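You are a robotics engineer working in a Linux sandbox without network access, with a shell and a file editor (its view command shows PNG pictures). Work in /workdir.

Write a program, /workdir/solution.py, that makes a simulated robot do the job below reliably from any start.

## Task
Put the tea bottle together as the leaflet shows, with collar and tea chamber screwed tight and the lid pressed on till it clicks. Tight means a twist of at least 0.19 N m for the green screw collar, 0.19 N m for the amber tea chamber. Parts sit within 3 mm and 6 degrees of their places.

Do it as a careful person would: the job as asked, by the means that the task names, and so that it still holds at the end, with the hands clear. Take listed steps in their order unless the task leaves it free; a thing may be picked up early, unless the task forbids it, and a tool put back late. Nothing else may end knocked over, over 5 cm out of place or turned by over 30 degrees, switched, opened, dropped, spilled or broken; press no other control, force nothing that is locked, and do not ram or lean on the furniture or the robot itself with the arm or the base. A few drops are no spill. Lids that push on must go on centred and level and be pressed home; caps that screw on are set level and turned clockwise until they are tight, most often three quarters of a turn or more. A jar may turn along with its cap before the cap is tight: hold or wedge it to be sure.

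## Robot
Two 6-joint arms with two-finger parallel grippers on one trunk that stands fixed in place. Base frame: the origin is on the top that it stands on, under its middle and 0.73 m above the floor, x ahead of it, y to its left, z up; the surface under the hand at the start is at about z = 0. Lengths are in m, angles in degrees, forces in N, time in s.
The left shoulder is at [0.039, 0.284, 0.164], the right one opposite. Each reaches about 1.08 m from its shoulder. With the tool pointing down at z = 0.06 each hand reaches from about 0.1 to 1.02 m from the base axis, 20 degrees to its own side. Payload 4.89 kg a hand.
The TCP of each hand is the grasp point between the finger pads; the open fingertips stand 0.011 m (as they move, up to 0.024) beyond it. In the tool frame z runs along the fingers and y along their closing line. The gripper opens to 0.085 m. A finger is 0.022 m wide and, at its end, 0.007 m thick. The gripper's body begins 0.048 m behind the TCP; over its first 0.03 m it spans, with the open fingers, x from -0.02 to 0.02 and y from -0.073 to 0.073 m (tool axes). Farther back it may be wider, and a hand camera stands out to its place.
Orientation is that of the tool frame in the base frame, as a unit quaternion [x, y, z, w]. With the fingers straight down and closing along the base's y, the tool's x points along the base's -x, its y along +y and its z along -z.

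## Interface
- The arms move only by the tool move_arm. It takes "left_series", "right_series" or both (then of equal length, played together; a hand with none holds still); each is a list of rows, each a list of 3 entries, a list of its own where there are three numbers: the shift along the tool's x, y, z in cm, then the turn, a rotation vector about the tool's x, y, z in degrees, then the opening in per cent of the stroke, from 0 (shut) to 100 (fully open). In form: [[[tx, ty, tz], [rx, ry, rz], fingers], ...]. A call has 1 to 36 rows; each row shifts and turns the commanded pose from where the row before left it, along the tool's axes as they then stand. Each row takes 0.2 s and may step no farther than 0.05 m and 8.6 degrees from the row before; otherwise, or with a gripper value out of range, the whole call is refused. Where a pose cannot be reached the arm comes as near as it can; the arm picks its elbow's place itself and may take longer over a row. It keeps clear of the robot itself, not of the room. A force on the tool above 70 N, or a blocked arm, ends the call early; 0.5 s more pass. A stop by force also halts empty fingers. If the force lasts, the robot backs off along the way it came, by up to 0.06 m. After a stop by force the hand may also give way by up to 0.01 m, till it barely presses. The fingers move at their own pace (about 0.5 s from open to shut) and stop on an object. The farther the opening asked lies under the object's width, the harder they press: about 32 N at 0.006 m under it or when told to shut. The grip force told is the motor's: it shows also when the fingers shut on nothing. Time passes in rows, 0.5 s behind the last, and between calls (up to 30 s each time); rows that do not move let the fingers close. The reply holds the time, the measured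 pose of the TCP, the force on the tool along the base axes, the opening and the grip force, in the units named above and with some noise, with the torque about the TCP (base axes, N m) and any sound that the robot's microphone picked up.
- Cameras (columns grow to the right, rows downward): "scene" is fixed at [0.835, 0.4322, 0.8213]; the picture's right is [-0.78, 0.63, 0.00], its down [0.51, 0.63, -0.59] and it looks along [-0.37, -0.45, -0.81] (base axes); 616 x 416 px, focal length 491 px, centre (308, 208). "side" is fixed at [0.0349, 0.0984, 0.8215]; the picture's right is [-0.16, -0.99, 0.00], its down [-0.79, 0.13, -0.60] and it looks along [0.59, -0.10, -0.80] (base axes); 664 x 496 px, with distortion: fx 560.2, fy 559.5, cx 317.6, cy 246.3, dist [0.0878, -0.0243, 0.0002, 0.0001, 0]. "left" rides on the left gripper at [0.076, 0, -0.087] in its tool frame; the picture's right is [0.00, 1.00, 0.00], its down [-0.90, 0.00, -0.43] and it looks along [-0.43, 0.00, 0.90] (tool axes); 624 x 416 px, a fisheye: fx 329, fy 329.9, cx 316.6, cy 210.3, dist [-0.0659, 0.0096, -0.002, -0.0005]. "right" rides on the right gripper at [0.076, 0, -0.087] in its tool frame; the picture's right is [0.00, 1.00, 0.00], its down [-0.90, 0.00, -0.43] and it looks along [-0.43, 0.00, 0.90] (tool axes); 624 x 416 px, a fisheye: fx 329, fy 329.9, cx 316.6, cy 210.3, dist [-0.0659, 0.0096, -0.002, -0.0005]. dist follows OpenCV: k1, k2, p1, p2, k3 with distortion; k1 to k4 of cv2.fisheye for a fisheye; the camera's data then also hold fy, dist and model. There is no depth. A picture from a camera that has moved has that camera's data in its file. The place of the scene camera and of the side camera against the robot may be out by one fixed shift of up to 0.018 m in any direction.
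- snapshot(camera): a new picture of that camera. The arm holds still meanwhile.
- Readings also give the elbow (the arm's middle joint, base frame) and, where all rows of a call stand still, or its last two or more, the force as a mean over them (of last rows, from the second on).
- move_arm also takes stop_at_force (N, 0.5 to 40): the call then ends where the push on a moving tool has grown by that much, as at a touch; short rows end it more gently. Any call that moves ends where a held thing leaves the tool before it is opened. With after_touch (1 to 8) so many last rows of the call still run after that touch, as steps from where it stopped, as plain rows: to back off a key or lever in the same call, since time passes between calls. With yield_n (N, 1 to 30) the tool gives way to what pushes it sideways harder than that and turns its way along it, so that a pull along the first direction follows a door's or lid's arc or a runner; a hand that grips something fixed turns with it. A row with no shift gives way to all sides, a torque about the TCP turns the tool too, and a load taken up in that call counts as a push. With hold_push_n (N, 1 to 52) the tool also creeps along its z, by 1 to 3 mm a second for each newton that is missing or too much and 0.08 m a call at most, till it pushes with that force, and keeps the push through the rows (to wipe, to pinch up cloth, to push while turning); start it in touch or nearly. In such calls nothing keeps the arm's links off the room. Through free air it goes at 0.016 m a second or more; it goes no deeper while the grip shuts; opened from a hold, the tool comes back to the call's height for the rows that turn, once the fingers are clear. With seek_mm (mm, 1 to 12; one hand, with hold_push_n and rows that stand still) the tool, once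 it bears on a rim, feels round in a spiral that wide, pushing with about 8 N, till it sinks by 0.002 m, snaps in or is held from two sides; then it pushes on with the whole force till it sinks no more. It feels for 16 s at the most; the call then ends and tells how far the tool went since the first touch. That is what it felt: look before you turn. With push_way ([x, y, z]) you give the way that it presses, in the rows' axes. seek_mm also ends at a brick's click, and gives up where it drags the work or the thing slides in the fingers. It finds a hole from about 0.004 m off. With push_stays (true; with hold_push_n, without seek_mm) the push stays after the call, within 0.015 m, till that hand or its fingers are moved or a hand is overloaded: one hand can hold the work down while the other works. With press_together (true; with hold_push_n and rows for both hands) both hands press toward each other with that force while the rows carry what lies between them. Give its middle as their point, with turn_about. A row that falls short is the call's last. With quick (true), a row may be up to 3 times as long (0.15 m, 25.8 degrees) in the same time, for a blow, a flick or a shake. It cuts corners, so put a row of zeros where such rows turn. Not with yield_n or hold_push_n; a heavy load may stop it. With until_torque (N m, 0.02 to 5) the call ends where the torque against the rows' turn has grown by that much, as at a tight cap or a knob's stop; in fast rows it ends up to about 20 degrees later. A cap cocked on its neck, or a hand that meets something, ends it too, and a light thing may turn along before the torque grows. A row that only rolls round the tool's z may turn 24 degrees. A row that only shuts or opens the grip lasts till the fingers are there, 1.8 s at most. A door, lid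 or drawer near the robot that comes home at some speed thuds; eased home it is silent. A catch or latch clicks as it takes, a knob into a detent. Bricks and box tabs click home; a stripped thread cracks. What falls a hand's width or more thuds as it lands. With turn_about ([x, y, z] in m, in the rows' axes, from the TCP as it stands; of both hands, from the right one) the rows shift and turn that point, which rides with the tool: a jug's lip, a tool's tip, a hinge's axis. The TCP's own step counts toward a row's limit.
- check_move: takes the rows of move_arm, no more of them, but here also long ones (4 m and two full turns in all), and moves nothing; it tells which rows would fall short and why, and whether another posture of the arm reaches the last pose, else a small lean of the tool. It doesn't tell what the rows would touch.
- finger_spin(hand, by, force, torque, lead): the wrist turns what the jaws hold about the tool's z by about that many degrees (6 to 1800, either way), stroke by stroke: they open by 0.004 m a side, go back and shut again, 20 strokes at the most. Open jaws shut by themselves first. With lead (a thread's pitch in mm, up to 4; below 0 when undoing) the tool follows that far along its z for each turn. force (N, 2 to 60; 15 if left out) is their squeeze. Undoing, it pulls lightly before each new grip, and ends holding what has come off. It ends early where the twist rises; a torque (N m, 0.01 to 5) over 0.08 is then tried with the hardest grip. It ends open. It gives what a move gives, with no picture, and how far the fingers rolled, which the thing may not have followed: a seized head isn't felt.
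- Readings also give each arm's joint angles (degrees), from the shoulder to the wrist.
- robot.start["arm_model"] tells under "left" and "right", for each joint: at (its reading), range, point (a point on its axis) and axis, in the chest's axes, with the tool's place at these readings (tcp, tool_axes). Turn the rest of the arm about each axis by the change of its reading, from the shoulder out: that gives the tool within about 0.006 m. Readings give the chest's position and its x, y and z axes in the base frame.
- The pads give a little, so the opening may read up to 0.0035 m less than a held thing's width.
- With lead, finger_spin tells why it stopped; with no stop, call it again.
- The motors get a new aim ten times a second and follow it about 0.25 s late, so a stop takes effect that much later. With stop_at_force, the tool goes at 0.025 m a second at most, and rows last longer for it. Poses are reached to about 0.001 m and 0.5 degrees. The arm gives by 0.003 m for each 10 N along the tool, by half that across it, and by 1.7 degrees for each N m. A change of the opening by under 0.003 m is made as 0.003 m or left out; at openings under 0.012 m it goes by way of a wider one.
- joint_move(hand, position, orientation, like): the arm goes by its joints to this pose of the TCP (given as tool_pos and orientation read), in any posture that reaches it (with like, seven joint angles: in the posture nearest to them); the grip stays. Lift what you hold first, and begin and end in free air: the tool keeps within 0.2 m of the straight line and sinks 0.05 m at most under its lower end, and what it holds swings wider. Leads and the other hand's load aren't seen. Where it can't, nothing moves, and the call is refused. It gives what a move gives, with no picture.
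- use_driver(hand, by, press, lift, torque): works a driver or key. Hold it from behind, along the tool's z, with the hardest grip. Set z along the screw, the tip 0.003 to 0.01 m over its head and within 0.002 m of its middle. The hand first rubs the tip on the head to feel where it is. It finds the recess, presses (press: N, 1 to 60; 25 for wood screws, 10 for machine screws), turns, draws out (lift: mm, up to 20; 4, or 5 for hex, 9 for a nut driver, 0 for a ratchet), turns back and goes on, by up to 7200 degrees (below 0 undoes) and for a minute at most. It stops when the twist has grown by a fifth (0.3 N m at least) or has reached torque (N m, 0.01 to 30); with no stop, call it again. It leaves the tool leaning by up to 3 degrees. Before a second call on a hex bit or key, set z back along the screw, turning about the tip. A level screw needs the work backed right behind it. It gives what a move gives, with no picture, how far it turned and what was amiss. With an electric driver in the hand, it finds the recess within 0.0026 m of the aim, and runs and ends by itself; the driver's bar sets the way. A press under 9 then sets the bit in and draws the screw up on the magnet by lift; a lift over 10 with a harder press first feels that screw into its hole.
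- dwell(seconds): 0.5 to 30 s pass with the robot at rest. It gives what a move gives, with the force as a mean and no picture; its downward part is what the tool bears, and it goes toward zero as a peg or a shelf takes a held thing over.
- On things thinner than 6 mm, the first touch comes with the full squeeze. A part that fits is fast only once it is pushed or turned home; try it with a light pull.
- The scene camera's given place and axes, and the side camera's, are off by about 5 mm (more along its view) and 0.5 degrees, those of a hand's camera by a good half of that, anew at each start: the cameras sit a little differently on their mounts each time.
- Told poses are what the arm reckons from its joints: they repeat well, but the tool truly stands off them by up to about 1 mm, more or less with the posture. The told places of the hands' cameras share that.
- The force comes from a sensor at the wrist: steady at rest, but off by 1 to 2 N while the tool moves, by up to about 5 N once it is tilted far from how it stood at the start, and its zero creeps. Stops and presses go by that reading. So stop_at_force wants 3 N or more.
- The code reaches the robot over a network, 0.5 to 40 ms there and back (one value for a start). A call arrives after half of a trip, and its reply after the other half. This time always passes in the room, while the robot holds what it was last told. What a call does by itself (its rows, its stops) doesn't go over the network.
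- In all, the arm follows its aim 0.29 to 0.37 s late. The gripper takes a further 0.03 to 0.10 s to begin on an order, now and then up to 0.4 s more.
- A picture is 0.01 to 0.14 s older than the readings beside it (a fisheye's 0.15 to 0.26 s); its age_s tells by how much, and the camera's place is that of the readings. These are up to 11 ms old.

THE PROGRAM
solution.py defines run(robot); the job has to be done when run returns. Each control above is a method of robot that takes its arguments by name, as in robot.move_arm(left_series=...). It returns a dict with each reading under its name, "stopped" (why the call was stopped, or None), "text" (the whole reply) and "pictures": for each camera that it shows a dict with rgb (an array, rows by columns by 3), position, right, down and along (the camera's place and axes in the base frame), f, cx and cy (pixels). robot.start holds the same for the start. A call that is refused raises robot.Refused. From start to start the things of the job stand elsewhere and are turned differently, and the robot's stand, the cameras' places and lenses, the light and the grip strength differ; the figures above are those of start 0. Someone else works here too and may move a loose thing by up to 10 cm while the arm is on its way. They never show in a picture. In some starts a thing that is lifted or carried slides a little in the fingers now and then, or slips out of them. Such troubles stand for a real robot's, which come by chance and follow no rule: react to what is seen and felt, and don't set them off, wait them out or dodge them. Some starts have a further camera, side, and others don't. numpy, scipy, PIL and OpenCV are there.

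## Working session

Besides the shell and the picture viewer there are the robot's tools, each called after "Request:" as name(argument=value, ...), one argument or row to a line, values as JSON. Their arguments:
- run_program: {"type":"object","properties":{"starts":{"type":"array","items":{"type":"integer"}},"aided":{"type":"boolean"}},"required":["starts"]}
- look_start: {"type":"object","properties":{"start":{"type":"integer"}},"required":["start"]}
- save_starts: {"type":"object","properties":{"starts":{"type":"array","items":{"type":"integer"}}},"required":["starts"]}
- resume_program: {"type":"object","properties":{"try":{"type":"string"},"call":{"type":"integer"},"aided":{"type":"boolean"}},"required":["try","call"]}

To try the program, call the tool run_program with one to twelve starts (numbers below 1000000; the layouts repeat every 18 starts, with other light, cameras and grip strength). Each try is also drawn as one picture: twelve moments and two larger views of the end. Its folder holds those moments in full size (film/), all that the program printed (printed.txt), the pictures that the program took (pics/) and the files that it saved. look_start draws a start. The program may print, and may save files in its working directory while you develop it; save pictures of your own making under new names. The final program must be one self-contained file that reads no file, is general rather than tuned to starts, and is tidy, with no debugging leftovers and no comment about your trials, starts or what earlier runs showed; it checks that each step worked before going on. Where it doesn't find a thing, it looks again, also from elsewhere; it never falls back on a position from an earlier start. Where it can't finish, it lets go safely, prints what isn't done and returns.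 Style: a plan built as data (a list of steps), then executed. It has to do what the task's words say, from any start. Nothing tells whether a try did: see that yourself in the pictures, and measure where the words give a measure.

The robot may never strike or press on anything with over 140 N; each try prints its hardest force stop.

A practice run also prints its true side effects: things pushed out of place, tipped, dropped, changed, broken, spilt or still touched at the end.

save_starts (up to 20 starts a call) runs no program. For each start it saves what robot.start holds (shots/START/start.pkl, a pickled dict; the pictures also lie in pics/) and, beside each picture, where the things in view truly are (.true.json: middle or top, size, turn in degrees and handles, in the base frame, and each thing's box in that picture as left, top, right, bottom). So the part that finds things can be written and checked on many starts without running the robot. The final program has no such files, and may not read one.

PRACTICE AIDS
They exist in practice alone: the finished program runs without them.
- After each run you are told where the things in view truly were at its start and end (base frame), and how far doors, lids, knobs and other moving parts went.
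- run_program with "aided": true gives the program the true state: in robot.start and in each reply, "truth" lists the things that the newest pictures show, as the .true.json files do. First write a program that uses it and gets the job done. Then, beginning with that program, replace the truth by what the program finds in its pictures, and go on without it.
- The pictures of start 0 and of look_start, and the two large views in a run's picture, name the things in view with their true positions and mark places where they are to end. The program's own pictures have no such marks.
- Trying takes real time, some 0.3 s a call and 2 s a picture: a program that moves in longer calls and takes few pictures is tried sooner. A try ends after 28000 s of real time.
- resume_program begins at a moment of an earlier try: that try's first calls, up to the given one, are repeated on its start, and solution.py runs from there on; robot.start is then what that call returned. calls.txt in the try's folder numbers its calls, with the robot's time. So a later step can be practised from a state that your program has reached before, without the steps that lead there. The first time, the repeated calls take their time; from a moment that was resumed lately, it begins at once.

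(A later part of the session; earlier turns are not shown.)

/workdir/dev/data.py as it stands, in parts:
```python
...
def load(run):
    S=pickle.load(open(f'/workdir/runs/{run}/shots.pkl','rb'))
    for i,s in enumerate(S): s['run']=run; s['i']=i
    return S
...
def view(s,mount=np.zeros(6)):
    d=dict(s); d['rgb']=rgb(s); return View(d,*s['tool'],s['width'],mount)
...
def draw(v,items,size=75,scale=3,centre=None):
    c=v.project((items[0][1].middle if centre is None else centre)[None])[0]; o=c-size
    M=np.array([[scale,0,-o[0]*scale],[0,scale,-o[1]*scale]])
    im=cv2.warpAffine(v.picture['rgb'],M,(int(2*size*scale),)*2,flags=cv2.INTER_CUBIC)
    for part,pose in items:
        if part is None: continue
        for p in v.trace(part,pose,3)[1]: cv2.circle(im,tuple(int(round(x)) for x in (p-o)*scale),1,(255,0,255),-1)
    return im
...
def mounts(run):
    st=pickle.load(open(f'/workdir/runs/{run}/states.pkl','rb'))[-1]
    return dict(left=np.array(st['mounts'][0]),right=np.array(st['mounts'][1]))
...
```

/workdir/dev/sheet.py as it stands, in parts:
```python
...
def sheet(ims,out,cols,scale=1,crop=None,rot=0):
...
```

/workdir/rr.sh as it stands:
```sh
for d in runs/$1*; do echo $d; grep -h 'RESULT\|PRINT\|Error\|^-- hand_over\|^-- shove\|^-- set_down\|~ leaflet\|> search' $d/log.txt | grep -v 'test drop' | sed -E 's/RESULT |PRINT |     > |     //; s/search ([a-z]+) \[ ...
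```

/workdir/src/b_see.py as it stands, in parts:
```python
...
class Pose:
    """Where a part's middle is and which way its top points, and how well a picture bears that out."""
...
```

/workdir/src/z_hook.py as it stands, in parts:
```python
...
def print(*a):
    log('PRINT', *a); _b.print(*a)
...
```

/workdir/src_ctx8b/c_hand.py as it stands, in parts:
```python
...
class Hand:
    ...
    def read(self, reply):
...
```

Request:
run_program(
  starts=[600,601,602,603,604,605],
  aided=true,
)

```text
start 600: the program ran to its end; ended at 1588 s after 811 calls; force stops 0; side effects: tb leaflet is still touched; picture: runs/045_start600/film.png
truly, at the start (base frame, m): tea bottle body middle [0.47, -0.03, 0.063], turned 107.0 degrees; teal grip sleeve middle [0.457, -0.216, 0.034], turned 78.0 degrees; steel strainer basket middle [0.473, -0.142, 0.038], turned 78.0 degrees; orange seal ring middle [0.571, -0.163, 0.021], turned 78.0 degrees; steel sieve disc middle [0.58, 0.238, 0.022], turned 90.0 degrees; green screw collar middle [0.58, 0.162, 0.028], turned 90.0 degrees; amber tea chamber middle [0.48, 0.162, 0.037], turned 90.0 degrees; tea bottle lid middle [0.48, 0.238, 0.015], turned 90.0 degrees; cream tea bottle tray middle [0.53, 0.2, 0.007], turned 90.0 degrees; grey tea bottle tray middle [0.514, -0.189, 0.012], turned 78.0 degrees; tea bottle leaflet middle [0.227, 0.1, 0.133], turned 74.0 degrees
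truly, at the end (base frame, m): tea bottle body middle [0.47, -0.03, 0.063], turned 107.0 degrees; teal grip sleeve middle [0.469, -0.03, 0.038], turned -139.0 degrees; steel strainer basket middle [0.47, -0.03, 0.107], turned -145.0 degrees; orange seal ring middle [0.47, -0.03, 0.131], turned 32.0 degrees; steel sieve disc middle [0.572, 0.227, 0.022], turned 97.0 degrees; green screw collar middle [0.748, 0.056, 0.025], turned -117.0 degrees; amber tea chamber middle [0.478, 0.142, 0.037], turned 96.0 degrees; tea bottle lid middle [0.459, 0.202, 0.015], turned 105.0 degrees; grey tea bottle tray middle [0.514, -0.189, 0.012], turned 78.0 degrees; cream tea bottle tray middle [0.521, 0.178, 0.007], turned 99.0 degrees; yellow t-shirt middle [0.317, -0.535, 0.011], its own corners (two of the hem, then the upper outer ends) [[0.207, -0.563, 0.013], [0.208, -0.487, 0.008], [0.287, -0.469, 0.009], [0.288, -0.598, 0.011]], the middle of its top edge [0.205, -0.54, 0.009], 28% lying open
slide the sleeve onto the body: test drop
slide the sleeve onto the body: the sleeve isn't on the bottle
hang the basket in the body: test drop
hang the basket in the body: the basket isn't on the bottle
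set the collar on the body: test drop
set the collar on the body: the collar isn't on the bottle
set the collar on the body: the left hand was stopped on its way
set the collar on the body: the left hand was stopped on its way
set the collar on the body: the left hand was stopped on its way
set the collar on the body: the left hand was stopped on its way
set the collar on the body: the left hand was stopped on its way
set the collar on the body: the left hand was stopped on its way
set the collar on the body: the left hand was stopped on its way
not done: set the collar on the body; screw the collar tight; lay the disc in the collar; set the chamber on the collar; screw the chamber tight; see that the disc is still level; set the lid on the chamber; press the lid home

start 601: the program ran to its end; ended at 2529 s after 1578 calls; force stops 0; side effects: none; picture: runs/045_start601/film.png
truly, at the start (base frame, m): tea bottle body middle [0.184, 0.04, 0.063], turned -54.0 degrees; teal grip sleeve middle [0.238, 0.235, 0.034], turned -94.0 degrees; steel strainer basket middle [0.233, 0.159, 0.038], turned -94.0 degrees; orange seal ring middle [0.133, 0.166, 0.021], turned -94.0 degrees; steel sieve disc middle [0.143, -0.234, 0.022], turned -91.0 degrees; green screw collar middle [0.145, -0.158, 0.028], turned -91.0 degrees; amber tea chamber middle [0.245, -0.16, 0.037], turned -91.0 degrees; tea bottle lid middle [0.243, -0.236, 0.015], turned -91.0 degrees; tea bottle leaflet middle [0.478, -0.06, 0.133], turned -105.0 degrees
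truly, at the end (base frame, m): tea bottle body middle [0.189, 0.04, 0.063], turned -63.0 degrees; teal grip sleeve middle [0.189, 0.04, 0.038], turned -142.0 degrees; steel strainer basket middle [0.188, 0.041, 0.107], turned -124.0 degrees; orange seal ring middle [0.189, 0.04, 0.129], turned -38.0 degrees; steel sieve disc middle [0.189, 0.04, 0.156], turned 136.0 degrees; green screw collar middle [0.189, 0.04, 0.134], turned 87.0 degrees; amber tea chamber middle [0.175, 0.244, 0.033], turned -168.0 degrees; tea bottle lid middle [0.243, -0.236, 0.015], turned -91.0 degrees; tea bottle leaflet middle [0.478, -0.061, 0.133], turned -105.0 degrees; yellow t-shirt middle [0.383, 0.535, 0.011], its own corners (two of the hem, then the upper outer ends) [[0.493, 0.563, 0.013], [0.492, 0.487, 0.008], [0.413, 0.469, 0.009], [0.412, 0.598, 0.011]], the middle of its top edge [0.495, 0.54, 0.009], 28% lying open
lay the ring on the basket: test drop
lay the ring on the basket: the ring isn't on the bottle
set the collar on the body: test drop
set the collar on the body: the collar isn't on the bottle
lay the disc in the collar: test drop
set the chamber on the collar: test drop
set the chamber on the collar: the chamber isn't on the bottle
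set the chamber on the collar: the chamber is out of reach
set the chamber on the collar: the chamber is out of reach
set the chamber on the collar: the chamber is out of reach
set the chamber on the collar: the chamber is out of reach
set the chamber on the collar: the chamber is out of reach
set the chamber on the collar: the chamber is out of reach
set the chamber on the collar: the chamber is out of reach
not done: set the chamber on the collar; screw the chamber tight; see that the disc is still level; set the lid on the chamber; press the lid home

start 602: the program ran to its end; ended at 3366 s after 1486 calls; force stops 0; side effects: none; picture: runs/045_start602/film.png
truly, at the start (base frame, m): tea bottle body middle [0.2, -0.014, 0.063], turned -128.0 degrees; teal grip sleeve middle [0.226, 0.235, 0.034], turned -92.0 degrees; steel strainer basket middle [0.223, 0.159, 0.038], turned -92.0 degrees; orange seal ring middle [0.123, 0.163, 0.021], turned -92.0 degrees; steel sieve disc middle [0.14, -0.227, 0.022], turned -92.0 degrees; green screw collar middle [0.143, -0.151, 0.028], turned -92.0 degrees; amber tea chamber middle [0.242, -0.155, 0.037], turned -92.0 degrees; tea bottle lid middle [0.24, -0.231, 0.015], turned -92.0 degrees; tea bottle leaflet middle [0.484, 0.014, 0.133], turned -71.0 degrees
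truly, at the end (base frame, m): tea bottle body middle [0.2, -0.014, 0.063], turned -128.0 degrees; teal grip sleeve middle [0.199, -0.013, 0.038], turned -120.0 degrees; steel strainer basket middle [0.2, -0.014, 0.107], turned -81.0 degrees; orange seal ring middle [0.2, -0.014, 0.129], turned -58.0 degrees; steel sieve disc middle [0.14, -0.227, 0.022], turned -92.0 degrees; green screw collar middle [0.224, 0.162, 0.028], turned 170.0 degrees; amber tea chamber middle [0.242, -0.155, 0.037], turned -92.0 degrees; tea bottle lid middle [0.24, -0.231, 0.015], turned -92.0 degrees; tea bottle leaflet middle [0.485, 0.015, 0.133], turned -71.0 degrees; yellow t-shirt middle [0.383, 0.535, 0.011], its own corners (two of the hem, then the upper outer ends) [[0.493, 0.563, 0.013], [0.492, 0.487, 0.008], [0.413, 0.469, 0.009], [0.412, 0.598, 0.011]], the middle of its top edge [0.495, 0.54, 0.009], 28% lying open
slide the sleeve onto the body: test drop
slide the sleeve onto the body: the sleeve isn't on the bottle
slide the sleeve onto the body: the fingers met something on their way down to the sleeve
hang the basket in the body: test drop
hang the basket in the body: the basket isn't on the bottle
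set the collar on the body: test drop
set the collar on the body: the collar isn't on the bottle
set the collar on the body: the collar is nowhere to be seen
set the collar on the body: the collar is nowhere to be seen
set the collar on the body: the collar is nowhere to be seen
set the collar on the body: the collar is nowhere to be seen
set the collar on the body: the collar is nowhere to be seen
set the collar on the body: the collar is nowhere to be seen
set the collar on the body: the collar is nowhere to be seen
not done: set the collar on the body; screw the collar tight; lay the disc in the collar; set the chamber on the collar; screw the chamber tight; see that the disc is still level; set the lid on the chamber; press the lid home

start 603: the program ran to its end; ended at 10979 s after 4576 calls; force stops 0; side effects: none; picture: runs/045_start603/film.png
truly, at the start (base frame, m): tea bottle body middle [0.203, -0.028, 0.063], turned -96.0 degrees; teal grip sleeve middle [0.234, 0.233, 0.034], turned -85.0 degrees; steel strainer basket middle [0.24, 0.158, 0.038], turned -85.0 degrees; orange seal ring middle [0.14, 0.15, 0.021], turned -85.0 degrees; steel sieve disc middle [0.125, -0.228, 0.022], turned -89.0 degrees; green screw collar middle [0.123, -0.152, 0.028], turned -89.0 degrees; amber tea chamber middle [0.223, -0.149, 0.037], turned -89.0 degrees; tea bottle lid middle [0.224, -0.225, 0.015], turned -89.0 degrees; tea bottle leaflet middle [0.491, -0.093, 0.133], turned -72.0 degrees
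truly, at the end (base frame, m): tea bottle body middle [0.215, -0.038, 0.063], turned -123.0 degrees; teal grip sleeve middle [0.214, -0.038, 0.038], turned -155.0 degrees; steel strainer basket middle [0.215, -0.037, 0.106], turned -34.0 degrees; orange seal ring middle [0.214, -0.037, 0.129], turned -95.0 degrees; steel sieve disc middle [0.215, -0.038, 0.155], turned -100.0 degrees; green screw collar middle [0.215, -0.038, 0.134], turned 37.0 degrees; amber tea chamber middle [0.243, 0.154, 0.037], turned -14.0 degrees; tea bottle lid middle [0.224, -0.225, 0.015], turned -89.0 degrees; tea bottle leaflet middle [0.491, -0.093, 0.133], turned -72.0 degrees; yellow t-shirt middle [0.383, 0.535, 0.011], its own corners (two of the hem, then the upper outer ends) [[0.493, 0.563, 0.013], [0.492, 0.487, 0.008], [0.413, 0.469, 0.009], [0.412, 0.598, 0.011]], the middle of its top edge [0.495, 0.54, 0.009], 28% lying open
hang the basket in the body: test drop
hang the basket in the body: the basket isn't on the bottle
lay the ring on the basket: the ring doesn't show in the fingers
set the collar on the body: test drop
set the collar on the body: the collar isn't on the bottle
set the chamber on the collar: test drop
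set the chamber on the collar: the chamber isn't on the bottle
set the chamber on the collar: the left hand doesn't reach
set the chamber on the collar: the left hand doesn't reach
set the chamber on the collar: the left hand doesn't reach
set the chamber on the collar: the left hand doesn't reach
set the chamber on the collar: the left hand doesn't reach
set the chamber on the collar: the left hand doesn't reach
set the chamber on the collar: the left hand doesn't reach
not done: set the chamber on the collar; screw the chamber tight; see that the disc is still level; set the lid on the chamber; press the lid home

start 604: the program ran to its end; ended at 1915 s after 1345 calls; force stops 0; side effects: none; picture: runs/045_start604/film.png
truly, at the start (base frame, m): tea bottle body middle [0.484, -0.052, 0.063], turned 90.0 degrees; teal grip sleeve middle [0.43, -0.288, 0.034], turned 90.0 degrees; steel strainer basket middle [0.43, -0.212, 0.038], turned 90.0 degrees; orange seal ring middle [0.53, -0.212, 0.021], turned 90.0 degrees; steel sieve disc middle [0.509, 0.173, 0.022], turned 87.0 degrees; green screw collar middle [0.505, 0.097, 0.028], turned 87.0 degrees; amber tea chamber middle [0.405, 0.102, 0.037], turned 87.0 degrees; tea bottle lid middle [0.409, 0.178, 0.015], turned 87.0 degrees; grey tea bottle tray middle [0.48, -0.25, 0.012], turned 90.0 degrees; cream tea bottle tray middle [0.457, 0.137, 0.007], turned 87.0 degrees
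truly, at the end (base frame, m): tea bottle body middle [0.498, -0.054, 0.063], turned 19.0 degrees; teal grip sleeve middle [0.497, -0.055, 0.038], turned -152.0 degrees; steel strainer basket middle [0.497, -0.055, 0.107], turned 61.0 degrees; orange seal ring middle [0.497, -0.054, 0.129], turned 86.0 degrees; steel sieve disc middle [0.498, -0.055, 0.156], turned -80.0 degrees; green screw collar middle [0.498, -0.054, 0.134], turned 32.0 degrees; amber tea chamber middle [0.498, -0.054, 0.171], turned 23.0 degrees; tea bottle lid middle [0.498, -0.054, 0.201], turned 142.0 degrees; grey tea bottle tray middle [0.48, -0.25, 0.012], turned 90.0 degrees; cream tea bottle tray middle [0.457, 0.137, 0.007], turned 87.0 degrees; tea bottle leaflet middle [0.216, -0.037, 0.133], turned 94.0 degrees
slide the sleeve onto the body: a part slipped out of the fingers
slide the sleeve onto the body: test drop
slide the sleeve onto the body: the sleeve isn't on the bottle
slide the sleeve onto the body: the sleeve is out of reach
slide the sleeve onto the body: the left hand doesn't reach
slide the sleeve onto the body: the left hand doesn't reach
slide the sleeve onto the body: the left hand was stopped on its way
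hang the basket in the body: test drop
hang the basket in the body: the basket isn't on the bottle
hang the basket in the body: the right hand was stopped on its way
hang the basket in the body: a part slipped out of the fingers
lay the ring on the basket: test drop
lay the ring on the basket: the ring isn't on the bottle
lay the disc in the collar: test drop
the bottle is put together

start 605: the program ran to its end; ended at 3923 s after 2009 calls; force stops 1, the hardest at 84 N; side effects: none; picture: runs/045_start605/film.png
truly, at the start (base frame, m): tea bottle body middle [0.212, -0.038, 0.063], turned -61.0 degrees; teal grip sleeve middle [0.226, 0.237, 0.034], turned -93.0 degrees; steel strainer basket middle [0.223, 0.161, 0.038], turned -93.0 degrees; orange seal ring middle [0.123, 0.166, 0.021], turned -93.0 degrees; steel sieve disc middle [0.133, -0.22, 0.022], turned -95.0 degrees; green screw collar middle [0.14, -0.144, 0.028], turned -95.0 degrees; amber tea chamber middle [0.239, -0.153, 0.037], turned -95.0 degrees; tea bottle lid middle [0.233, -0.229, 0.015], turned -95.0 degrees; tea bottle leaflet middle [0.509, -0.043, 0.133], turned -74.0 degrees
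truly, at the end (base frame, m): tea bottle body middle [0.215, -0.036, 0.063], turned -79.0 degrees; teal grip sleeve middle [0.215, -0.036, 0.038], turned -129.0 degrees; steel strainer basket middle [0.215, -0.035, 0.106], turned -49.0 degrees; orange seal ring middle [0.216, -0.035, 0.129], turned -22.0 degrees; steel sieve disc middle [0.215, -0.036, 0.155], turned -106.0 degrees; green screw collar middle [0.215, -0.036, 0.134], turned -173.0 degrees; amber tea chamber middle [0.351, 0.094, 0.026], turned -164.0 degrees; tea bottle lid middle [0.233, -0.229, 0.015], turned -95.0 degrees; tea bottle leaflet middle [0.509, -0.043, 0.133], turned -74.0 degrees; yellow t-shirt middle [0.383, 0.535, 0.011], its own corners (two of the hem, then the upper outer ends) [[0.493, 0.563, 0.013], [0.492, 0.487, 0.008], [0.413, 0.469, 0.009], [0.412, 0.598, 0.011]], the middle of its top edge [0.495, 0.54, 0.009], 28% lying open
slide the sleeve onto the body: test drop
slide the sleeve onto the body: the sleeve isn't on the bottle
lay the ring on the basket: test drop
lay the ring on the basket: the ring isn't on the bottle
lay the ring on the basket: the right hand doesn't reach
lay the ring on the basket: the right hand doesn't reach
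lay the ring on the basket: the right hand was stopped on its way
set the collar on the body: test drop
set the collar on the body: the collar isn't on the bottle
set the collar on the body: the right hand doesn't reach
set the chamber on the collar: test drop
set the chamber on the collar: the chamber isn't on the bottle
set the chamber on the collar: the chamber is nowhere to be seen
set the chamber on the collar: the chamber isn't on the bottle
set the chamber on the collar: the chamber is nowhere to be seen
set the chamber on the collar: the chamber isn't on the bottle
set the chamber on the collar: the chamber is nowhere to be seen
set the chamber on the collar: the chamber isn't on the bottle
set the chamber on the collar: the chamber is nowhere to be seen
set the chamber on the collar: the chamber isn't on the bottle
set the chamber on the collar: the chamber is nowhere to be seen
set the chamber on the collar: the chamber isn't on the bottle
set the chamber on the collar: the chamber is nowhere to be seen
set the chamber on the collar: the chamber isn't on the bottle
set the chamber on the collar: the chamber is nowhere to be seen
set the chamber on the collar: the chamber isn't on the bottle
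not done: set the chamber on the collar; screw the chamber tight; see that the disc is still level; set the lid on the chamber; press the lid home
```

```bash
cd /workdir; cp good_043.py solution.py; sh rr.sh 045 | cut -c1-2600
```

```text
runs/045_start600
dropped sleeve r53 [0.653,0.067,0.028] 90 dist 208;slide the sleeve onto the body: the sleeve isn't on the bottle;search sleeve t 89.8 sc 0.65 ERR [ 0.2 -0.6 -1.4] ttilt 90;-- set_down ;search sleeve t 0.1 sc 0.64 ERR [-0.7 0.9 0.8] ttilt 0;dropped basket r59 [0.618,0.102,0.019] 85 dist 199;hang the basket in the body: the basket isn't on the bottle;search basket t 84.7 sc 0.41 ERR [ 0.3 -0.4 1. ] ttilt 85;-- hand_over ;-- set_down ;search basket t 0.3 sc 0.57 ERR [-1.3 0.7 0.8] ttilt 0;dropped collar r36 [0.748,0.056,0.025] 90 dist 292;set the collar on the body: the collar isn't on the bottle;search collar t 90.2 sc 0.40 ERR [ 0.5 -0.6 0.2] ttilt 90;set the collar on the body: the left hand was stopped on its way;search collar t 90.3 sc 0.40 ERR [ 0.5 -0.7 0.9] ttilt 90;set the collar on the body: the left hand was stopped on its way;~ leaflet [0.227,0.099,0.133] tilt 0 yaw 74.0;search collar t 90.1 sc 0.40 ERR [ 0.7 -0.6 0.2] ttilt 90;set the collar on the body: the left hand was stopped on its way;~ leaflet [0.228,0.098,0.133] tilt 0 yaw 74.0;search collar t 90.2 sc 0.40 ERR [ 0.5 -0.6 0.6] ttilt 90;set the collar on the body: the left hand was stopped on its way;search collar t 90.3 sc 0.40 ERR [ 0.3 -0.6 1.5] ttilt 90;set the collar on the body: the left hand was stopped on its way;~ leaflet [0.229,0.096,0.133] tilt 0 yaw 74.0;search collar t 90.3 sc 0.40 ERR [ 0.3 -0.6 0.6] ttilt 90;set the collar on the body: the left hand was stopped on its way;not done: set the collar on the body; screw the collar tight; lay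 the disc in the collar; set the ch;
runs/045_start601
dropped ring r61 [0.228,0.009,0.002] 0 dist 53;lay the ring on the basket: the ring isn't on the bottle;search ring t 1.3 sc 0.65 ERR [0.6 0.5 0.2] ttilt 0;-- shove ring;search ring t 0.8 sc 0.62 ERR [ 0.9 0.5 -0.2] ttilt 0;-- shove ring;search ring t 0.7 sc 0.66 ERR [ 0.8 0.5 -0.1] ttilt 0;-- shove ring;search ring t 1.4 sc 0.67 ERR [0.2 0.3 0.1] ttilt 0;-- shove ring;search ring t 1.2 sc 0.66 ERR [-0.6 -1.9 -0.4] ttilt 0;~ leaflet [0.478,-0.061,0.133] tilt 0 yaw -105.0;dropped collar r33 [0.472,0.358,0.026] 90 dist 430;set the collar on the body: the collar isn't on the bottle;search collar t 89.1 sc 0.36 ERR [ 0.7 1.2 -2.3] ttilt 90;-- hand_over ;-- set_down ;search collar t 0.7 sc 0.36 ERR [ 0.1 -0. 0.9] ttilt 0;dropped disc r47 [0.224,0.071,0.016] 0 dist 46;search disc t 4.8 sc 0.35 ERR [-0. 0.2 -0.9] ttilt 0;-- shove disc;search disc t 1.4 sc 0.43 ERR [ 0.6 -0.1 -0.4] ttilt 0;-- shove disc;search disc t 3.7 sc 0.44 ERR [ 0.9 0.5 -3.1] ttilt 0;-- shove disc;search disc t 0.7 sc 0.39 ERR [-0.9 -1. -3.2] ttilt 0;dropped chamber r32 [0.175,0.244,0.033] 90 dist 206;set the chamber on the collar: the chamber isn't on the bottle;search chamber t 90.1 sc 0.47 ERR [0.6 0.3 0.4] ttilt 90;set the chamber on the collar: the chamber is out of reach;search chamber t 89.2 sc 0.45 ERR [ 0.4 0.6 -0.2] ttilt 90;set the chamber on the collar: the chamber is out of reach;search chamber t 89.8 sc 0.47 ERR [0.4 0.5 0.1] ttilt 90;set the chamber on the collar: the chamber is out of reach;search chamber t 89.7 sc 0.46 ERR [ 0.4 0.7 -0.1] ttilt 90;set the chamber on the collar: the chamber is out of reach;search chamber t 90.1 sc 0.47 ERR [0.4 0.5 0.2] ttilt 90;set the chamber on the collar: the chamber is out of reach;search chamber t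 90.2 sc 0.47 ERR [ 0.5 0.4 -0.1] ttilt 90;set the chamber on the collar: the chamber is out of reach;search chamber t 89.8 sc 0.47 ERR [ 0.4 0.7 -0.3] ttilt 90;set the chamber on the collar: the chamber is out of reach;not done: set the chamber on the collar; screw the chamber tight; see that the disc is still level; ;
runs/045_start602
dropped sleeve r43 [0.373,-0.053,0.028] 90 dist 177;slide the sleeve onto the body: the sleeve isn't on the bottle;search sleeve t 89.8 sc 0.51 ERR [ 1.5 1.3 -2.3] ttilt 90;~ leaflet [0.484,0.015,0.133] tilt 0 yaw -71.0;slide the sleeve onto the body: the fingers met something on their way down to the sleeve;search sleeve t 89.8 sc 0.52 ERR [ 1.5 1.2 -2.9] ttilt 90;~ leaflet [0.485,0.015,0.133] tilt 0 yaw -71.0;-- set_down ;search sleeve t 89.8 sc 0.60 ERR [-0.1 0.5 1. ] ttilt 90;-- set_down ;search sleeve t 0.3 sc 0.62 ERR [-0.4 0.6 1.2] ttilt 180;dropped basket r55 [0.248,-0.031,0.032] 0 dist 51;hang the basket in the body: the basket isn't on the bottle;search basket t 0.7 sc 0.47 ERR [1.1 1.3 0.8] ttilt 0;dropped collar r61 [0.254,0.018,0.021] 0 dist 62;set the collar on the body: the collar isn't on the bottle;search collar t 1.2 sc 0.45 ERR [0.3 0.7 0.3] ttilt 0;-- set_down ;set the collar on the body: the collar is nowhere to be seen;not done: set the collar on the body; screw the collar tight; lay the disc in the collar; set the ch;
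runs/045_start603
dropped basket r49 [0.239,-0.061,0.032] 0 dist 47;hang the basket in the body: the basket isn't on the bottle;search basket t 0.4 sc 0.54 ERR [-0.5 -0.6 -0. ] ttilt 0;lay the ring on the basket: the ring doesn't show in the fingers;-- set_down ;search ring t 2.3 sc 0.61 ERR [ 1.2 -0.7 1.9] ttilt 0;dropped collar r56 [0.222,0.025,0.021] 0 dist 56;set the collar on the body: the collar isn't on the bottle;search collar t 1.3 sc 0.49 ERR [ 2.2 -0.3 1.1] ttilt 0;-- set_down ;search collar t 179.7 sc 0.35 ERR [ 1.5 -0.2 -10.8] ttilt 0;-- hand_over ;-- set_down ;search collar t 179.4 sc 0.41 ERR [ 1.7 -0.9 1.5] ttilt 180;search collar t 179.6 sc 0.38 ERR [ 1.1 -0.7 1.7] ttilt 180;-- hand_over ;-- set_down ;search collar t 0.5 sc 0.43 ERR [ 1.8 -0.2 1.8] ttilt 0;dropped chamber r44 [0.271,-0.011,0.029] 101 dist 62;set the chamber on the collar: the chamber isn't on the bottle;search chamber t 100.5 sc 0.41 ERR [-0.8 -0.1 1.1] ttilt 101;-- shove chamber;search chamber t 90.4 sc 0.36 ERR [ 0.4 -1.2 -0.2] ttilt 90;-- hand_over ;-- set_down ;search chamber t 179.9 sc 0.35 ERR [ 1.3 0. -5.9] ttilt 0;-- hand_over ;-- set_down ;search chamber t 179.7 sc 0.41 ERR [ 1.6 -0.1 1.9] ttilt 180;-- hand_over ;-- set_down ;search chamber t 179.9 sc 0.34 ERR [ 1.4 -0.2 -5.8] ttilt 0;-- hand_over ;-- set_down ;search chamber t 179.8 sc 0.41 ERR [ 1.4 -0.6 1.5] ttilt 180;-- hand_over ;-- set_down ;search chamber t 179.9 sc 0.35 ERR [ 1.9 -0.2 -5.7] ttilt 0;-- hand_over ;-- set_down ;search chamber t 179.8 sc 0.41 ERR [ 1.7 -0.9 1.8] ttilt 180;-- hand_over ;-- set_down ;search chamber t 179.8 sc 0.33 ERR [ 1.4 -0.9 -6. ] ttilt 0;-- hand_over ;set the chamber on the collar: the left hand doesn't reach;-- set_down ;search chamber t 179.9 sc 0.34 ERR [ 1.2 0.1 -5.7] ttilt 0;-- hand_over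 ;-- set_down ;search chamber t 179.8 sc 0.41 ERR [ 1.7 -0.5 1.8] ttilt 180;-- hand_over ;-- set_down ;search chamber t 179.9 sc 0.34 ERR [ 1.6 -0.5 -5.4] ttilt 0;-- hand_over ;-- set_down ;search chamber t 179.8 sc 0.41 ERR [ 1.4 -1. 1.8] ttilt 180;-- hand_over ;-- set_down ;search chamber t 179.9 sc 0.34 ERR [ 2.1 -0.2 -5.5] ttilt 0;-- hand_over ;-- set_down ;search chamber t 179.8 sc 0.41 ERR [ 1.4 -0.9 1.6] ttilt 180;-- hand_over ;-- set_down ;search chamber t 179.9 sc 0.34 ERR [ 1.8 -0.8 -5.9] ttilt 0;-- hand_over ;set the chamber on the collar: the left hand doesn't reach;-- set_down ;search chamber t 179.9 sc 0.33 ERR [ 2.1 -0.2 -5.6] ttilt 0;-- hand_over ;-- set_down ;search chamber t 179.8 sc 0.40 ERR [ 1.8 -0.6 1.6] ttilt 180;-- hand_over ;-- set_down ;search chamber t 180.0 sc 0.34 ERR [ 1.5
runs/045_start604
slide the sleeve onto the body: a part slipped out of the fingers;search sleeve t 0.3 sc 0.63 ERR [-1. -0.2 0.9] ttilt 0;dropped sleeve r35 [0.528,0.029,0.028] 90 dist 92;slide the sleeve onto the body: the sleeve isn't on the bottle;search sleeve t 89.9 sc 0.68 ERR [-0.1 -0.3 -0.5] ttilt 90;-- set_down ;slide the sleeve onto the body: the sleeve is out of reach;-- set_down ;search sleeve t 89.9 sc 0.68 ERR [ 0. -0.2 -0.4] ttilt 90;-- set_down ;~ leaflet [0.184,-0.039,0.133] tilt 0 yaw 90.0;slide the sleeve onto the body: the left hand doesn't reach;slide the sleeve onto the body: the left hand was stopped on its way;~ leaflet [0.19,-0.04,0.133] tilt 0 yaw 89.0;search sleeve t 89.8 sc 0.63 ERR [-0.7 0.2 0.5] ttilt 90;-- set_down ;~ leaflet [0.198,-0.037,0.133] tilt 0 yaw 91.0;search sleeve t 0.2 sc 0.64 ERR [-1.2 0.3 0.8] ttilt 180;dropped basket r40 [0.616,-0.058,0.019] 85 dist 133;hang the basket in the body: the basket isn't on the bottle;search basket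 t 86.1 sc 0.37 ERR [-0.5 0. 1.2] ttilt 85;-- shove basket;~ leaflet [0.202,-0.034,0.133] tilt 0 yaw 92.0;search basket t 86.5 sc 0.36 ERR [-0.7 0.2 1.2] ttilt 86;-- shove basket;~ leaflet [0.207,-0.035,0.133] tilt 0 yaw 92.0;~ leaflet [0.21,-0.036,0.133] tilt 0 yaw 93.0;hang the basket in the body: the right hand was stopped on its way;search basket t 85.0 sc 0.34 ERR [-0.5 0.2 0. ] ttilt 85;~ leaflet [0.216,-0.037,0.133] tilt 0 yaw 94.0;-- hand_over ;-- set_down ;search basket t 0.3 sc 0.59 ERR [-0.5 0.2 0.7] ttilt 0;hang the basket in the body: a part slipped out of the fingers;search basket t 85.0 sc 0.47 ERR [-1. -0.2 1. ] ttilt 85;-- hand_over ;-- set_down ;search basket t 0.2 sc 0.58 ERR [-1.3 0. 1. ] ttilt 0;dropped ring r41 [0.696,-0.086,0.002] 180 dist 215;lay the ring on the basket: the ring isn't on the bottle;search ring t 11.0 sc 0.52 ERR [-0.5 0.7 2.1] ttilt 180;dropped disc r34 [0.566,-0.115,0.016] 0 dist 97;search disc t 0.8 sc 0.44 ERR [-1.4 0.5 -2.9] ttilt 0;the bottle is put together;
runs/045_start605
dropped sleeve r34 [0.347,-0.021,0.028] 90 dist 136;slide the sleeve onto the body: the sleeve isn't on the bottle;search sleeve t 89.8 sc 0.56 ERR [-0.4 -1. -2.4] ttilt 90;-- set_down ;search sleeve t 89.9 sc 0.60 ERR [ 1.1 -0.5 0.4] ttilt 90;-- set_down ;search sleeve t 0.2 sc 0.61 ERR [ 1.4 -0.3 1.7] ttilt 0;dropped ring r34 [0.197,-0.137,0.009] 0 dist 100;lay the ring on the basket: the ring isn't on the bottle;search ring t 1.5 sc 0.54 ERR [-0.5 -0.4 -1. ] ttilt 0;-- shove ring;lay the ring on the basket: the right hand doesn't reach;lay the ring on the basket: the right hand was stopped on its way;search ring t 0.0 sc 0.68 ERR [-0.6 -0.5 -0.8] ttilt 0;-- shove ring;search ring t 0.4 sc 0.68 ERR [ 0.3 -1.1 -0.7] ttilt 0;dropped collar r33 [0.225,0.254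,0.033] 90 dist 293;set the collar on the body: the collar isn't on the bottle;search collar t 90.4 sc 0.49 ERR [1.2 0. 0.5] ttilt 90;-- hand_over ;set the collar on the body: the right hand doesn't reach;-- set_down ;search collar t 89.9 sc 0.44 ERR [ 1.2 -0.7 1. ] ttilt 90;-- hand_over ;-- set_down ;search collar t 0.4 sc 0.37 ERR [ 1.4 -0.2 1.3] ttilt 0;dropped chamber r42 [0.351,0.094,0.026] 90 dist 189;set the chamber on the collar: the chamber isn't on the bottle;set the chamber on the collar: the chamber is nowhere to be seen;set the chamber on the collar: the chamber isn't on the bottle;set the chamber on the collar: the chamber is nowhere to be seen;set the chamber on the collar: the chamber isn't on the bottle;set the chamber on the collar: the chamber is nowhere to be seen;set the chamber on the collar: the chamber isn't on the bottle;set the chamber on the collar: the chamber is nowhere to be seen;set the chamber on the collar: the chamber isn't on the bottle;set the chamber on the collar: the chamber is nowhere to be seen;set the chamber on the collar: the chamber isn't on the bottle;set the chamber on the collar: the chamber is nowhere to be seen;set the chamber on the collar: the chamber isn't on the bottle;set the chamber on the collar: the chamber is nowhere to be seen;set the chamber on the collar: the chamber isn't on the bottle;not done: set the chamber on the collar; screw the chamber tight; see that the disc is still level; ;
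```

View /workdir/runs/045_start600/film.png

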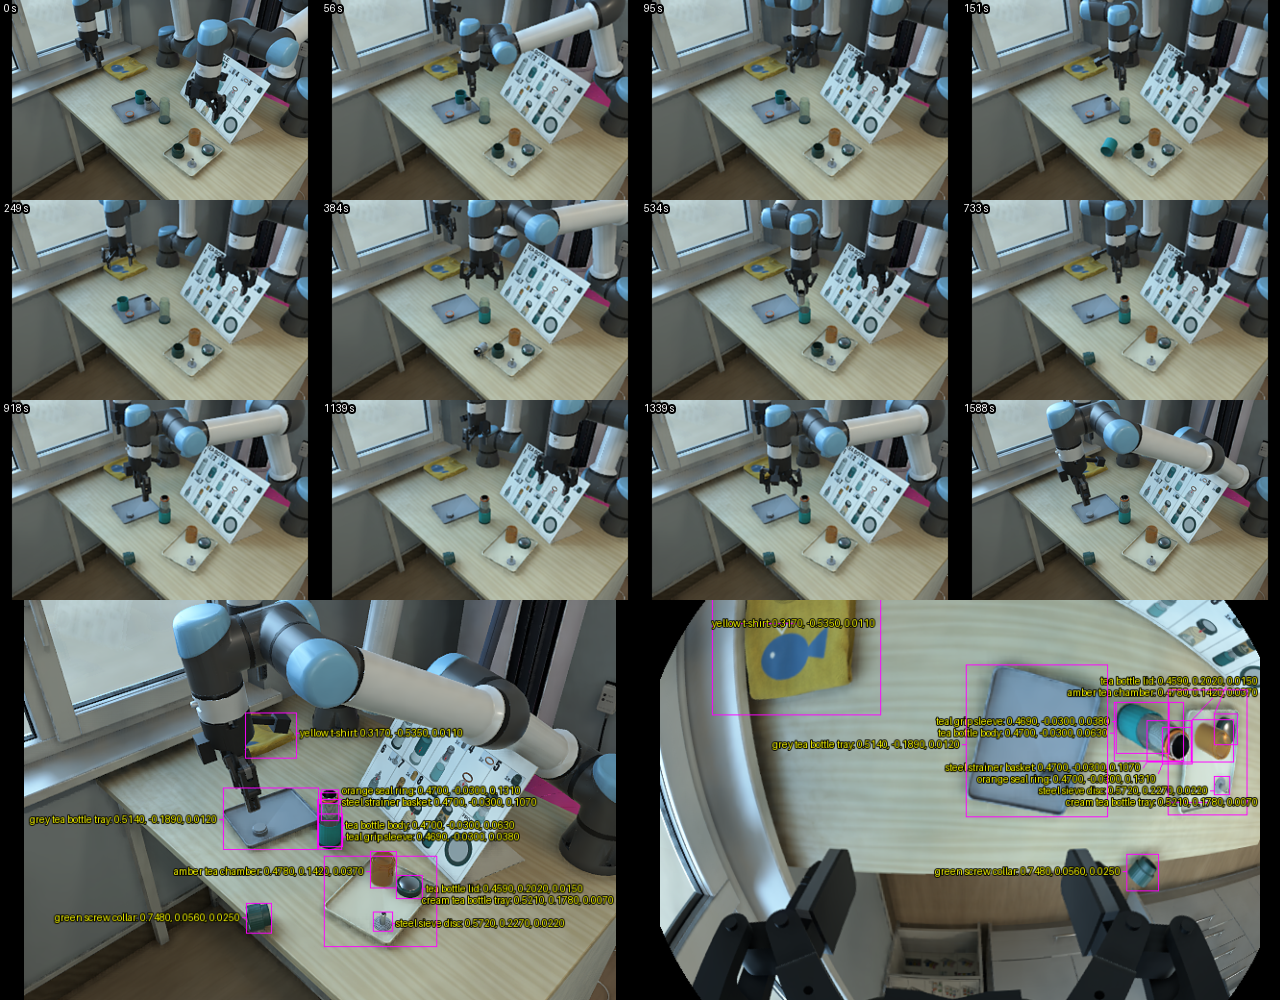

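```bash
cd /workdir; cat dev/data.py; echo ----; cat dev/srch3.py; echo ----; cat dev/sheet.py | head -40; echo ---; cat dev/lib0.py | head -30; ls -la runs/045_start60[235]/shots.pkl
```

```text
import os; os.environ["OMP_NUM_THREADS"]="1"; os.environ["OPENBLAS_NUM_THREADS"]="1"
import sys,pickle,glob,os,numpy as np,cv2
sys.path.insert(0,'/workdir/dev')
from sheet import sheet
np.set_printoptions(precision=2,suppress=True,linewidth=200)
exec(''.join(open('/workdir/src/'+f).read() for f in ('a_head.py','b_see.py','c_hand.py','d_job.py')))
P={p.name:p for p in PARTS}
XY=np.eye(3)[:2]; XYZ=np.eye(3)
def load(run):
    S=pickle.load(open(f'/workdir/runs/{run}/shots.pkl','rb'))
    for i,s in enumerate(S): s['run']=run; s['i']=i
    return S
def rgb(s): return cv2.imdecode(s['png'],1)
def view(s,mount=np.zeros(6)):
    d=dict(s); d['rgb']=rgb(s); return View(d,*s['tool'],s['width'],mount)
def true(s,n): return Pose(np.array(s['truth'][n]['centre'],float))
def draw(v,items,size=75,scale=3,centre=None):
    c=v.project((items[0][1].middle if centre is None else centre)[None])[0]; o=c-size
    M=np.array([[scale,0,-o[0]*scale],[0,scale,-o[1]*scale]])
    im=cv2.warpAffine(v.picture['rgb'],M,(int(2*size*scale),)*2,flags=cv2.INTER_CUBIC)
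    for part,pose in items:
        if part is None: continue
        for p in v.trace(part,pose,3)[1]: cv2.circle(im,tuple(int(round(x)) for x in (p-o)*scale),1,(255,0,255),-1)
    return im
RUNS=['016_start3']+['018_start%d'%k for k in range(100,108)]
ZMID=dict(body=62.5,sleeve=34.65,basket=38.6,ring=21.3,collar=28,disc=22.25,chamber=36.9,lid=14.95)
MOUNTS=pickle.load(open("mounts.pkl","rb"))
def unmoved(S,s,n):
    t0=next(x['truth'][n] for x in S if n in x['truth'])
    return n in s['truth'] and s['truth'][n]['centre']==t0['centre'] and s['truth'][n]['tilt']==0
def gather(S,hand):
    sight=[];poses={}
    for s in S:
        if s['cam']!=hand or not (s['tag']=='calib' or s['tag'].startswith('pick') or s['tag']=='place sleeve'): continue
        v=view(s); v.s=s
        for n,part in P.items():
            if not unmoved(S,s,n): continue
            if n=='body' and not unmoved(S,s,'sleeve') and s['tag']!='place sleeve': continue
            p=true(s,n); p.middle[2]=ZMID[n]/1000
            if np.linalg.norm(p.middle-v.eye)>0.42 or v.trace(part,p)[3]<0.8: continue
            poses.setdefault(part,p); sight.append((v,part))
    return sight,poses
def mounts(run):
    st=pickle.load(open(f'/workdir/runs/{run}/states.pkl','rb'))[-1]
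    return dict(left=np.array(st['mounts'][0]),right=np.array(st['mounts'][1]))
def views(run,tag):
    M=mounts(run); out=[]
    for s in load(run):
        if s['tag']==tag: v=view(s,M[s['cam']]); v.s=s; out.append(v)
    return out
----
exec(open('data.py').read())
R=pickle.load(open('srch.pkl','rb'))
G=dict(body=((-.45,-.15,-.8),(-.05,.05,-.15)),sleeve=((-1.6,-.12,-.9),(-.6,.2,.6)),basket=((-.25,-.08,-.9),(.03,.17,-.1)),ring=((.12,-.8,-.6),(.6,.05,.2)),collar=((-.55,-.22,-1.3),(-.1,.05,-.33)),disc=((-.2,-.05,-.6),(0,.14,-.12)),chamber=((.08,-.55,-.6),(.33,-.18,.15)),lid=((-.6,-.17,-1.1),(-.15,.07,-.4)))
SS={r:load(r) for r in RUNS}; ims=[]
for n,(lo,hi) in G.items():
    A=[r for r in R if r['n']==n]
    for r in A:
        ex=np.maximum(np.maximum(np.array(lo)-r['col'],r['col']-hi),0)/[.08,.08,.15]; r['tot']=(r['sup']+r['f'])/2*np.exp(-(ex**2).sum())*r['sh']**.25
    for near in(False,True):
        T={}
        for r in A:
            if r['near']==near and r['ok'] and r['tshare']>.8 and r['d']<.53: T[r['run'],r['i']]=max(T.get((r['run'],r['i']),0),r['tot'])
        F={}
        for r in sorted([r for r in A if r['near']==near and r['err']>.015],key=lambda r:r['tot']):
            tr=SS[r['run']][r['i']]['truth']; w=min(tr,key=lambda k:np.linalg.norm(np.array(tr[k]['centre'][:2])-r['xy']) if k in P else 1)
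            if np.linalg.norm(np.array(tr[w]['centre'][:2])-r['xy'])>.04: w='-'
            F[w]=r
        if T: print('%-7s'%n,'near' if near else 'far ',np.percentile(list(T.values()),[0,10,50]),{k:round(float(r['tot']),2) for k,r in F.items() if r['tot']>.2})
        if not near and '-' in F:
            r=F['-']; v=view(SS[r['run']][r['i']]); ims.append(draw(v,[(P[n],Pose(np.append(r['xy'],ZMID[n]/1000)))],50,1.8))
sheet(ims,'../v/a.png',8)
----
from PIL import Image
import sys,numpy as np
def sheet(ims,out,cols,scale=1,crop=None,rot=0):
    ims=[Image.open(f).convert('RGB') if isinstance(f,str) else (Image.fromarray(f) if isinstance(f,np.ndarray) else f) for f in ims]
    if crop: ims=[i.crop(crop) for i in ims]
    if rot: ims=[i.rotate(rot,expand=True) for i in ims]
    ims=[i.resize((int(i.width*scale),int(i.height*scale)),Image.LANCZOS) for i in ims]
    w=max(i.width for i in ims);h=max(i.height for i in ims)
    S=Image.new('RGB',(w*cols,h*((len(ims)+cols-1)//cols)))
    for k,i in enumerate(ims): S.paste(i,((k%cols)*w,(k//cols)*h))
    S.save(out)
---
import numpy as np, cv2, pickle, time
from scipy.spatial.transform import Rotation as Rot
np.set_printoptions(precision=4, suppress=True, linewidth=200)
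def down(yaw):
    """tool pointing down, camera standing out toward heading yaw (deg)"""
    a=np.radians(yaw); x=np.array([np.cos(a),np.sin(a),0]); z=np.array([0,0,-1.])
    return np.column_stack([x,np.cross(z,x),z])
def aim(z,x):
    z=np.array(z,float); z/=np.linalg.norm(z); x=np.array(x,float); x=x-z*(x@z); x/=np.linalg.norm(x)
    return np.column_stack([x,np.cross(z,x),z])
class Bot:
    def __init__(s,robot):
        s.r=robot; s.last=robot.start; s.grip={'left':100,'right':100}; s.shots=[]; s.truth={}
        s.note(robot.start)
    def note(s,rep):
        if 'left_tool_pos' in rep: s.last=rep
        for t in rep.get('truth') or []: s.truth[t['name']]=t
        return rep
    def T(s,key):
        return np.array([t for n,t in s.truth.items() if key in n][0]['centre'])
    def pose(s,h):
        return np.array(s.last[h+'_tool_pos']), Rot.from_quat(s.last[h+'_orientation']).as_matrix()
    def rows(s,h,p=None,R=None,g=None,step=0.04,turn=8):
        p0,R0=s.pose(h); p=p0 if p is None else np.array(p,float); R=R0 if R is None else R
        if g is not None: s.grip[h]=g
        rv=Rot.from_matrix(R0.T@R).as_rotvec()
        n=max(1,int(np.ceil(np.linalg.norm(p-p0)/step)),int(np.ceil(np.degrees(np.linalg.norm(rv))/turn)))
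        out=[]
        for i in range(n):
            Ri=R0@Rot.from_rotvec(rv*i/n).as_matrix()
-rw-r--r-- 1 agent agent 118057786 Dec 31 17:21 runs/045_start602/shots.pkl
-rw-r--r-- 1 agent agent 315859372 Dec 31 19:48 runs/045_start603/shots.pkl
-rw-r--r-- 1 agent agent 138863361 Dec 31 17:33 runs/045_start605/shots.pkl
```

```bash
cd /workdir; grep -n 'snap\|^--\|> search\|PRINT\|RESULT' runs/045_start602/log.txt | awk '/dropped collar/{c=1} c' | head -42 | cut -c1-110; echo; grep -n 'snap\|^--\|> search\|PRINT\|RESULT' runs/045_start605/log.txt | awk '/dropped chamber/{c=1} c' | head -50 | cut -c1-60 | paste - - - 
```

```text
517:RESULT dropped collar r61 [0.254,0.018,0.021] 0 dist 62
518:PRINT set the collar on the body: test drop
519:-- let_go 
521:-- inspect collar
524:#471 snap right [78] inspect collar
526:#474 snap right [79] inspect collar
528:PRINT set the collar on the body: the collar isn't on the bottle
529:-- let_go 
532:-- fetch collar
533:-- search collar
538:#482 snap left [80] search collar
540:#485 snap left [81] search collar
542:#488 snap left [82] search collar
545:#493 snap left [83] search collar
547:#496 snap left [84] search collar
549:#499 snap left [85] search collar
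550:     > search collar [254.3  18.7  21.3] tilt 1.2 sc 0.45 ERR [0.3 0.7 0.3] ttilt 0
552:-- stand_up collar
554:-- take collar
562:#509 snap left [86] take collar
564:-- set_down 
576:-- search collar
580:#522 snap left [87] search collar
582:#525 snap left [88] search collar
584:#528 snap left [89] search collar
587:#533 snap left [90] search collar
589:#536 snap left [91] search collar
591:#539 snap left [92] search collar
595:#544 snap left [93] search collar
597:#547 snap left [94] search collar
601:#552 snap right [95] search collar
603:#555 snap right [96] search collar
608:#562 snap left [97] search collar
610:#565 snap left [98] search collar
612:#568 snap left [99] search collar
616:#574 snap left [100] search collar
618:#577 snap left [101] search collar
620:#580 snap left [102] search collar
624:#585 snap left [103] search collar
626:#588 snap left [104] search collar
630:#593 snap right [105] search collar
632:#596 snap right [106] search collar

1088:RESULT dropped chamber r42 [0.351,0.094,0.026] 90 dist 	1089:PRINT set the chamber on the collar: test drop	1090:-- let_go 
1092:-- inspect chamber	1095:#1168 snap right [157] inspect chamber	1097:#1171 snap right [158] inspect chamber
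1099:PRINT set the chamber on the collar: the chamber isn't 	1100:-- let_go 	1103:-- fetch chamber
1104:-- search chamber	1109:#1179 snap left [159] search chamber	1111:#1182 snap left [160] search chamber
1113:#1185 snap left [161] search chamber	1117:#1191 snap left [162] search chamber	1119:#1194 snap left [163] search chamber
1121:#1197 snap left [164] search chamber	1125:#1202 snap left [165] search chamber	1127:#1205 snap left [166] search chamber
1131:#1210 snap right [167] search chamber	1133:#1213 snap right [168] search chamber	1138:#1220 snap left [169] search chamber
1140:#1223 snap left [170] search chamber	1142:#1226 snap left [171] search chamber	1146:#1231 snap left [172] search chamber
1148:#1234 snap left [173] search chamber	1152:#1239 snap right [174] search chamber	1154:#1242 snap right [175] search chamber
1159:#1249 snap left [176] search chamber	1161:#1252 snap left [177] search chamber	1163:#1255 snap left [178] search chamber
1167:#1260 snap left [179] search chamber	1169:#1263 snap left [180] search chamber	1173:#1268 snap right [181] search chamber
1175:#1271 snap right [182] search chamber	1180:#1278 snap left [183] search chamber	1182:#1281 snap left [184] search chamber
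1184:#1284 snap left [185] search chamber	1185:PRINT set the chamber on the collar: the chamber is now	1186:-- let_go 
1188:-- inspect chamber	1191:#1289 snap left [186] inspect chamber	1193:#1292 snap left [187] inspect chamber
1195:PRINT set the chamber on the collar: the chamber isn't 	1196:-- let_go 	1199:-- fetch chamber
1200:-- search chamber	1203:#1298 snap left [188] search chamber	1205:#1301 snap left [189] search chamber
1207:#1304 snap left [190] search chamber	1211:#1310 snap left [191] search chamber	
```

```bash
cd /workdir/dev; cat > s4.py <<'E'
exec(open('data.py').read())
ims=[]
for run,idx,n in (('045_start602',[87,88,90,91,92],'collar'),('045_start605',[159,160,162,163,164],'chamber')):
    S=load(run); M=mounts(run)
    for i in idx:
        s=S[i]; v=view(s,M[s['cam']]); t=s['truth'][n]
        print(run,i,s['tool'][0],t['centre'],t['tilt'],t['yaw'], {k:v for k,v in t.items() if k not in('centre','tilt','yaw','name')} if i==idx[0] else '')
        ims.append(draw(v,[(None,Pose(np.array(t['centre'])))],85,1.5))
    del S
sheet(ims,'../v/a.png',5)
E
python3 s4.py
```

```text
045_start602 87 [0.23 0.16 0.25] [0.224, 0.162, 0.028] 0 170.0 {'size': [0.052, 0.052, 0.042], 'foot_top_z': [0.007, 0.049]}
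045_start602 88 [0.23 0.16 0.25] [0.224, 0.162, 0.028] 0 170.0 
045_start602 90 [0.22 0.16 0.15] [0.224, 0.162, 0.028] 0 170.0 
045_start602 91 [0.22 0.16 0.15] [0.224, 0.162, 0.028] 0 170.0 
045_start602 92 [0.22 0.16 0.15] [0.224, 0.162, 0.028] 0 170.0 
045_start605 159 [0.23 0.   0.25] [0.351, 0.094, 0.026] 90 -164.0 {'size': [0.052, 0.052, 0.06], 'foot_top_z': [-0.011, 0.063]}
045_start605 160 [0.23 0.   0.25] [0.351, 0.094, 0.026] 90 -164.0 
045_start605 162 [0.35 0.09 0.33] [0.351, 0.094, 0.026] 90 -164.0 
045_start605 163 [0.35 0.09 0.33] [0.351, 0.094, 0.026] 90 -164.0 
045_start605 164 [0.35 0.09 0.33] [0.351, 0.094, 0.026] 90 -164.0 
```

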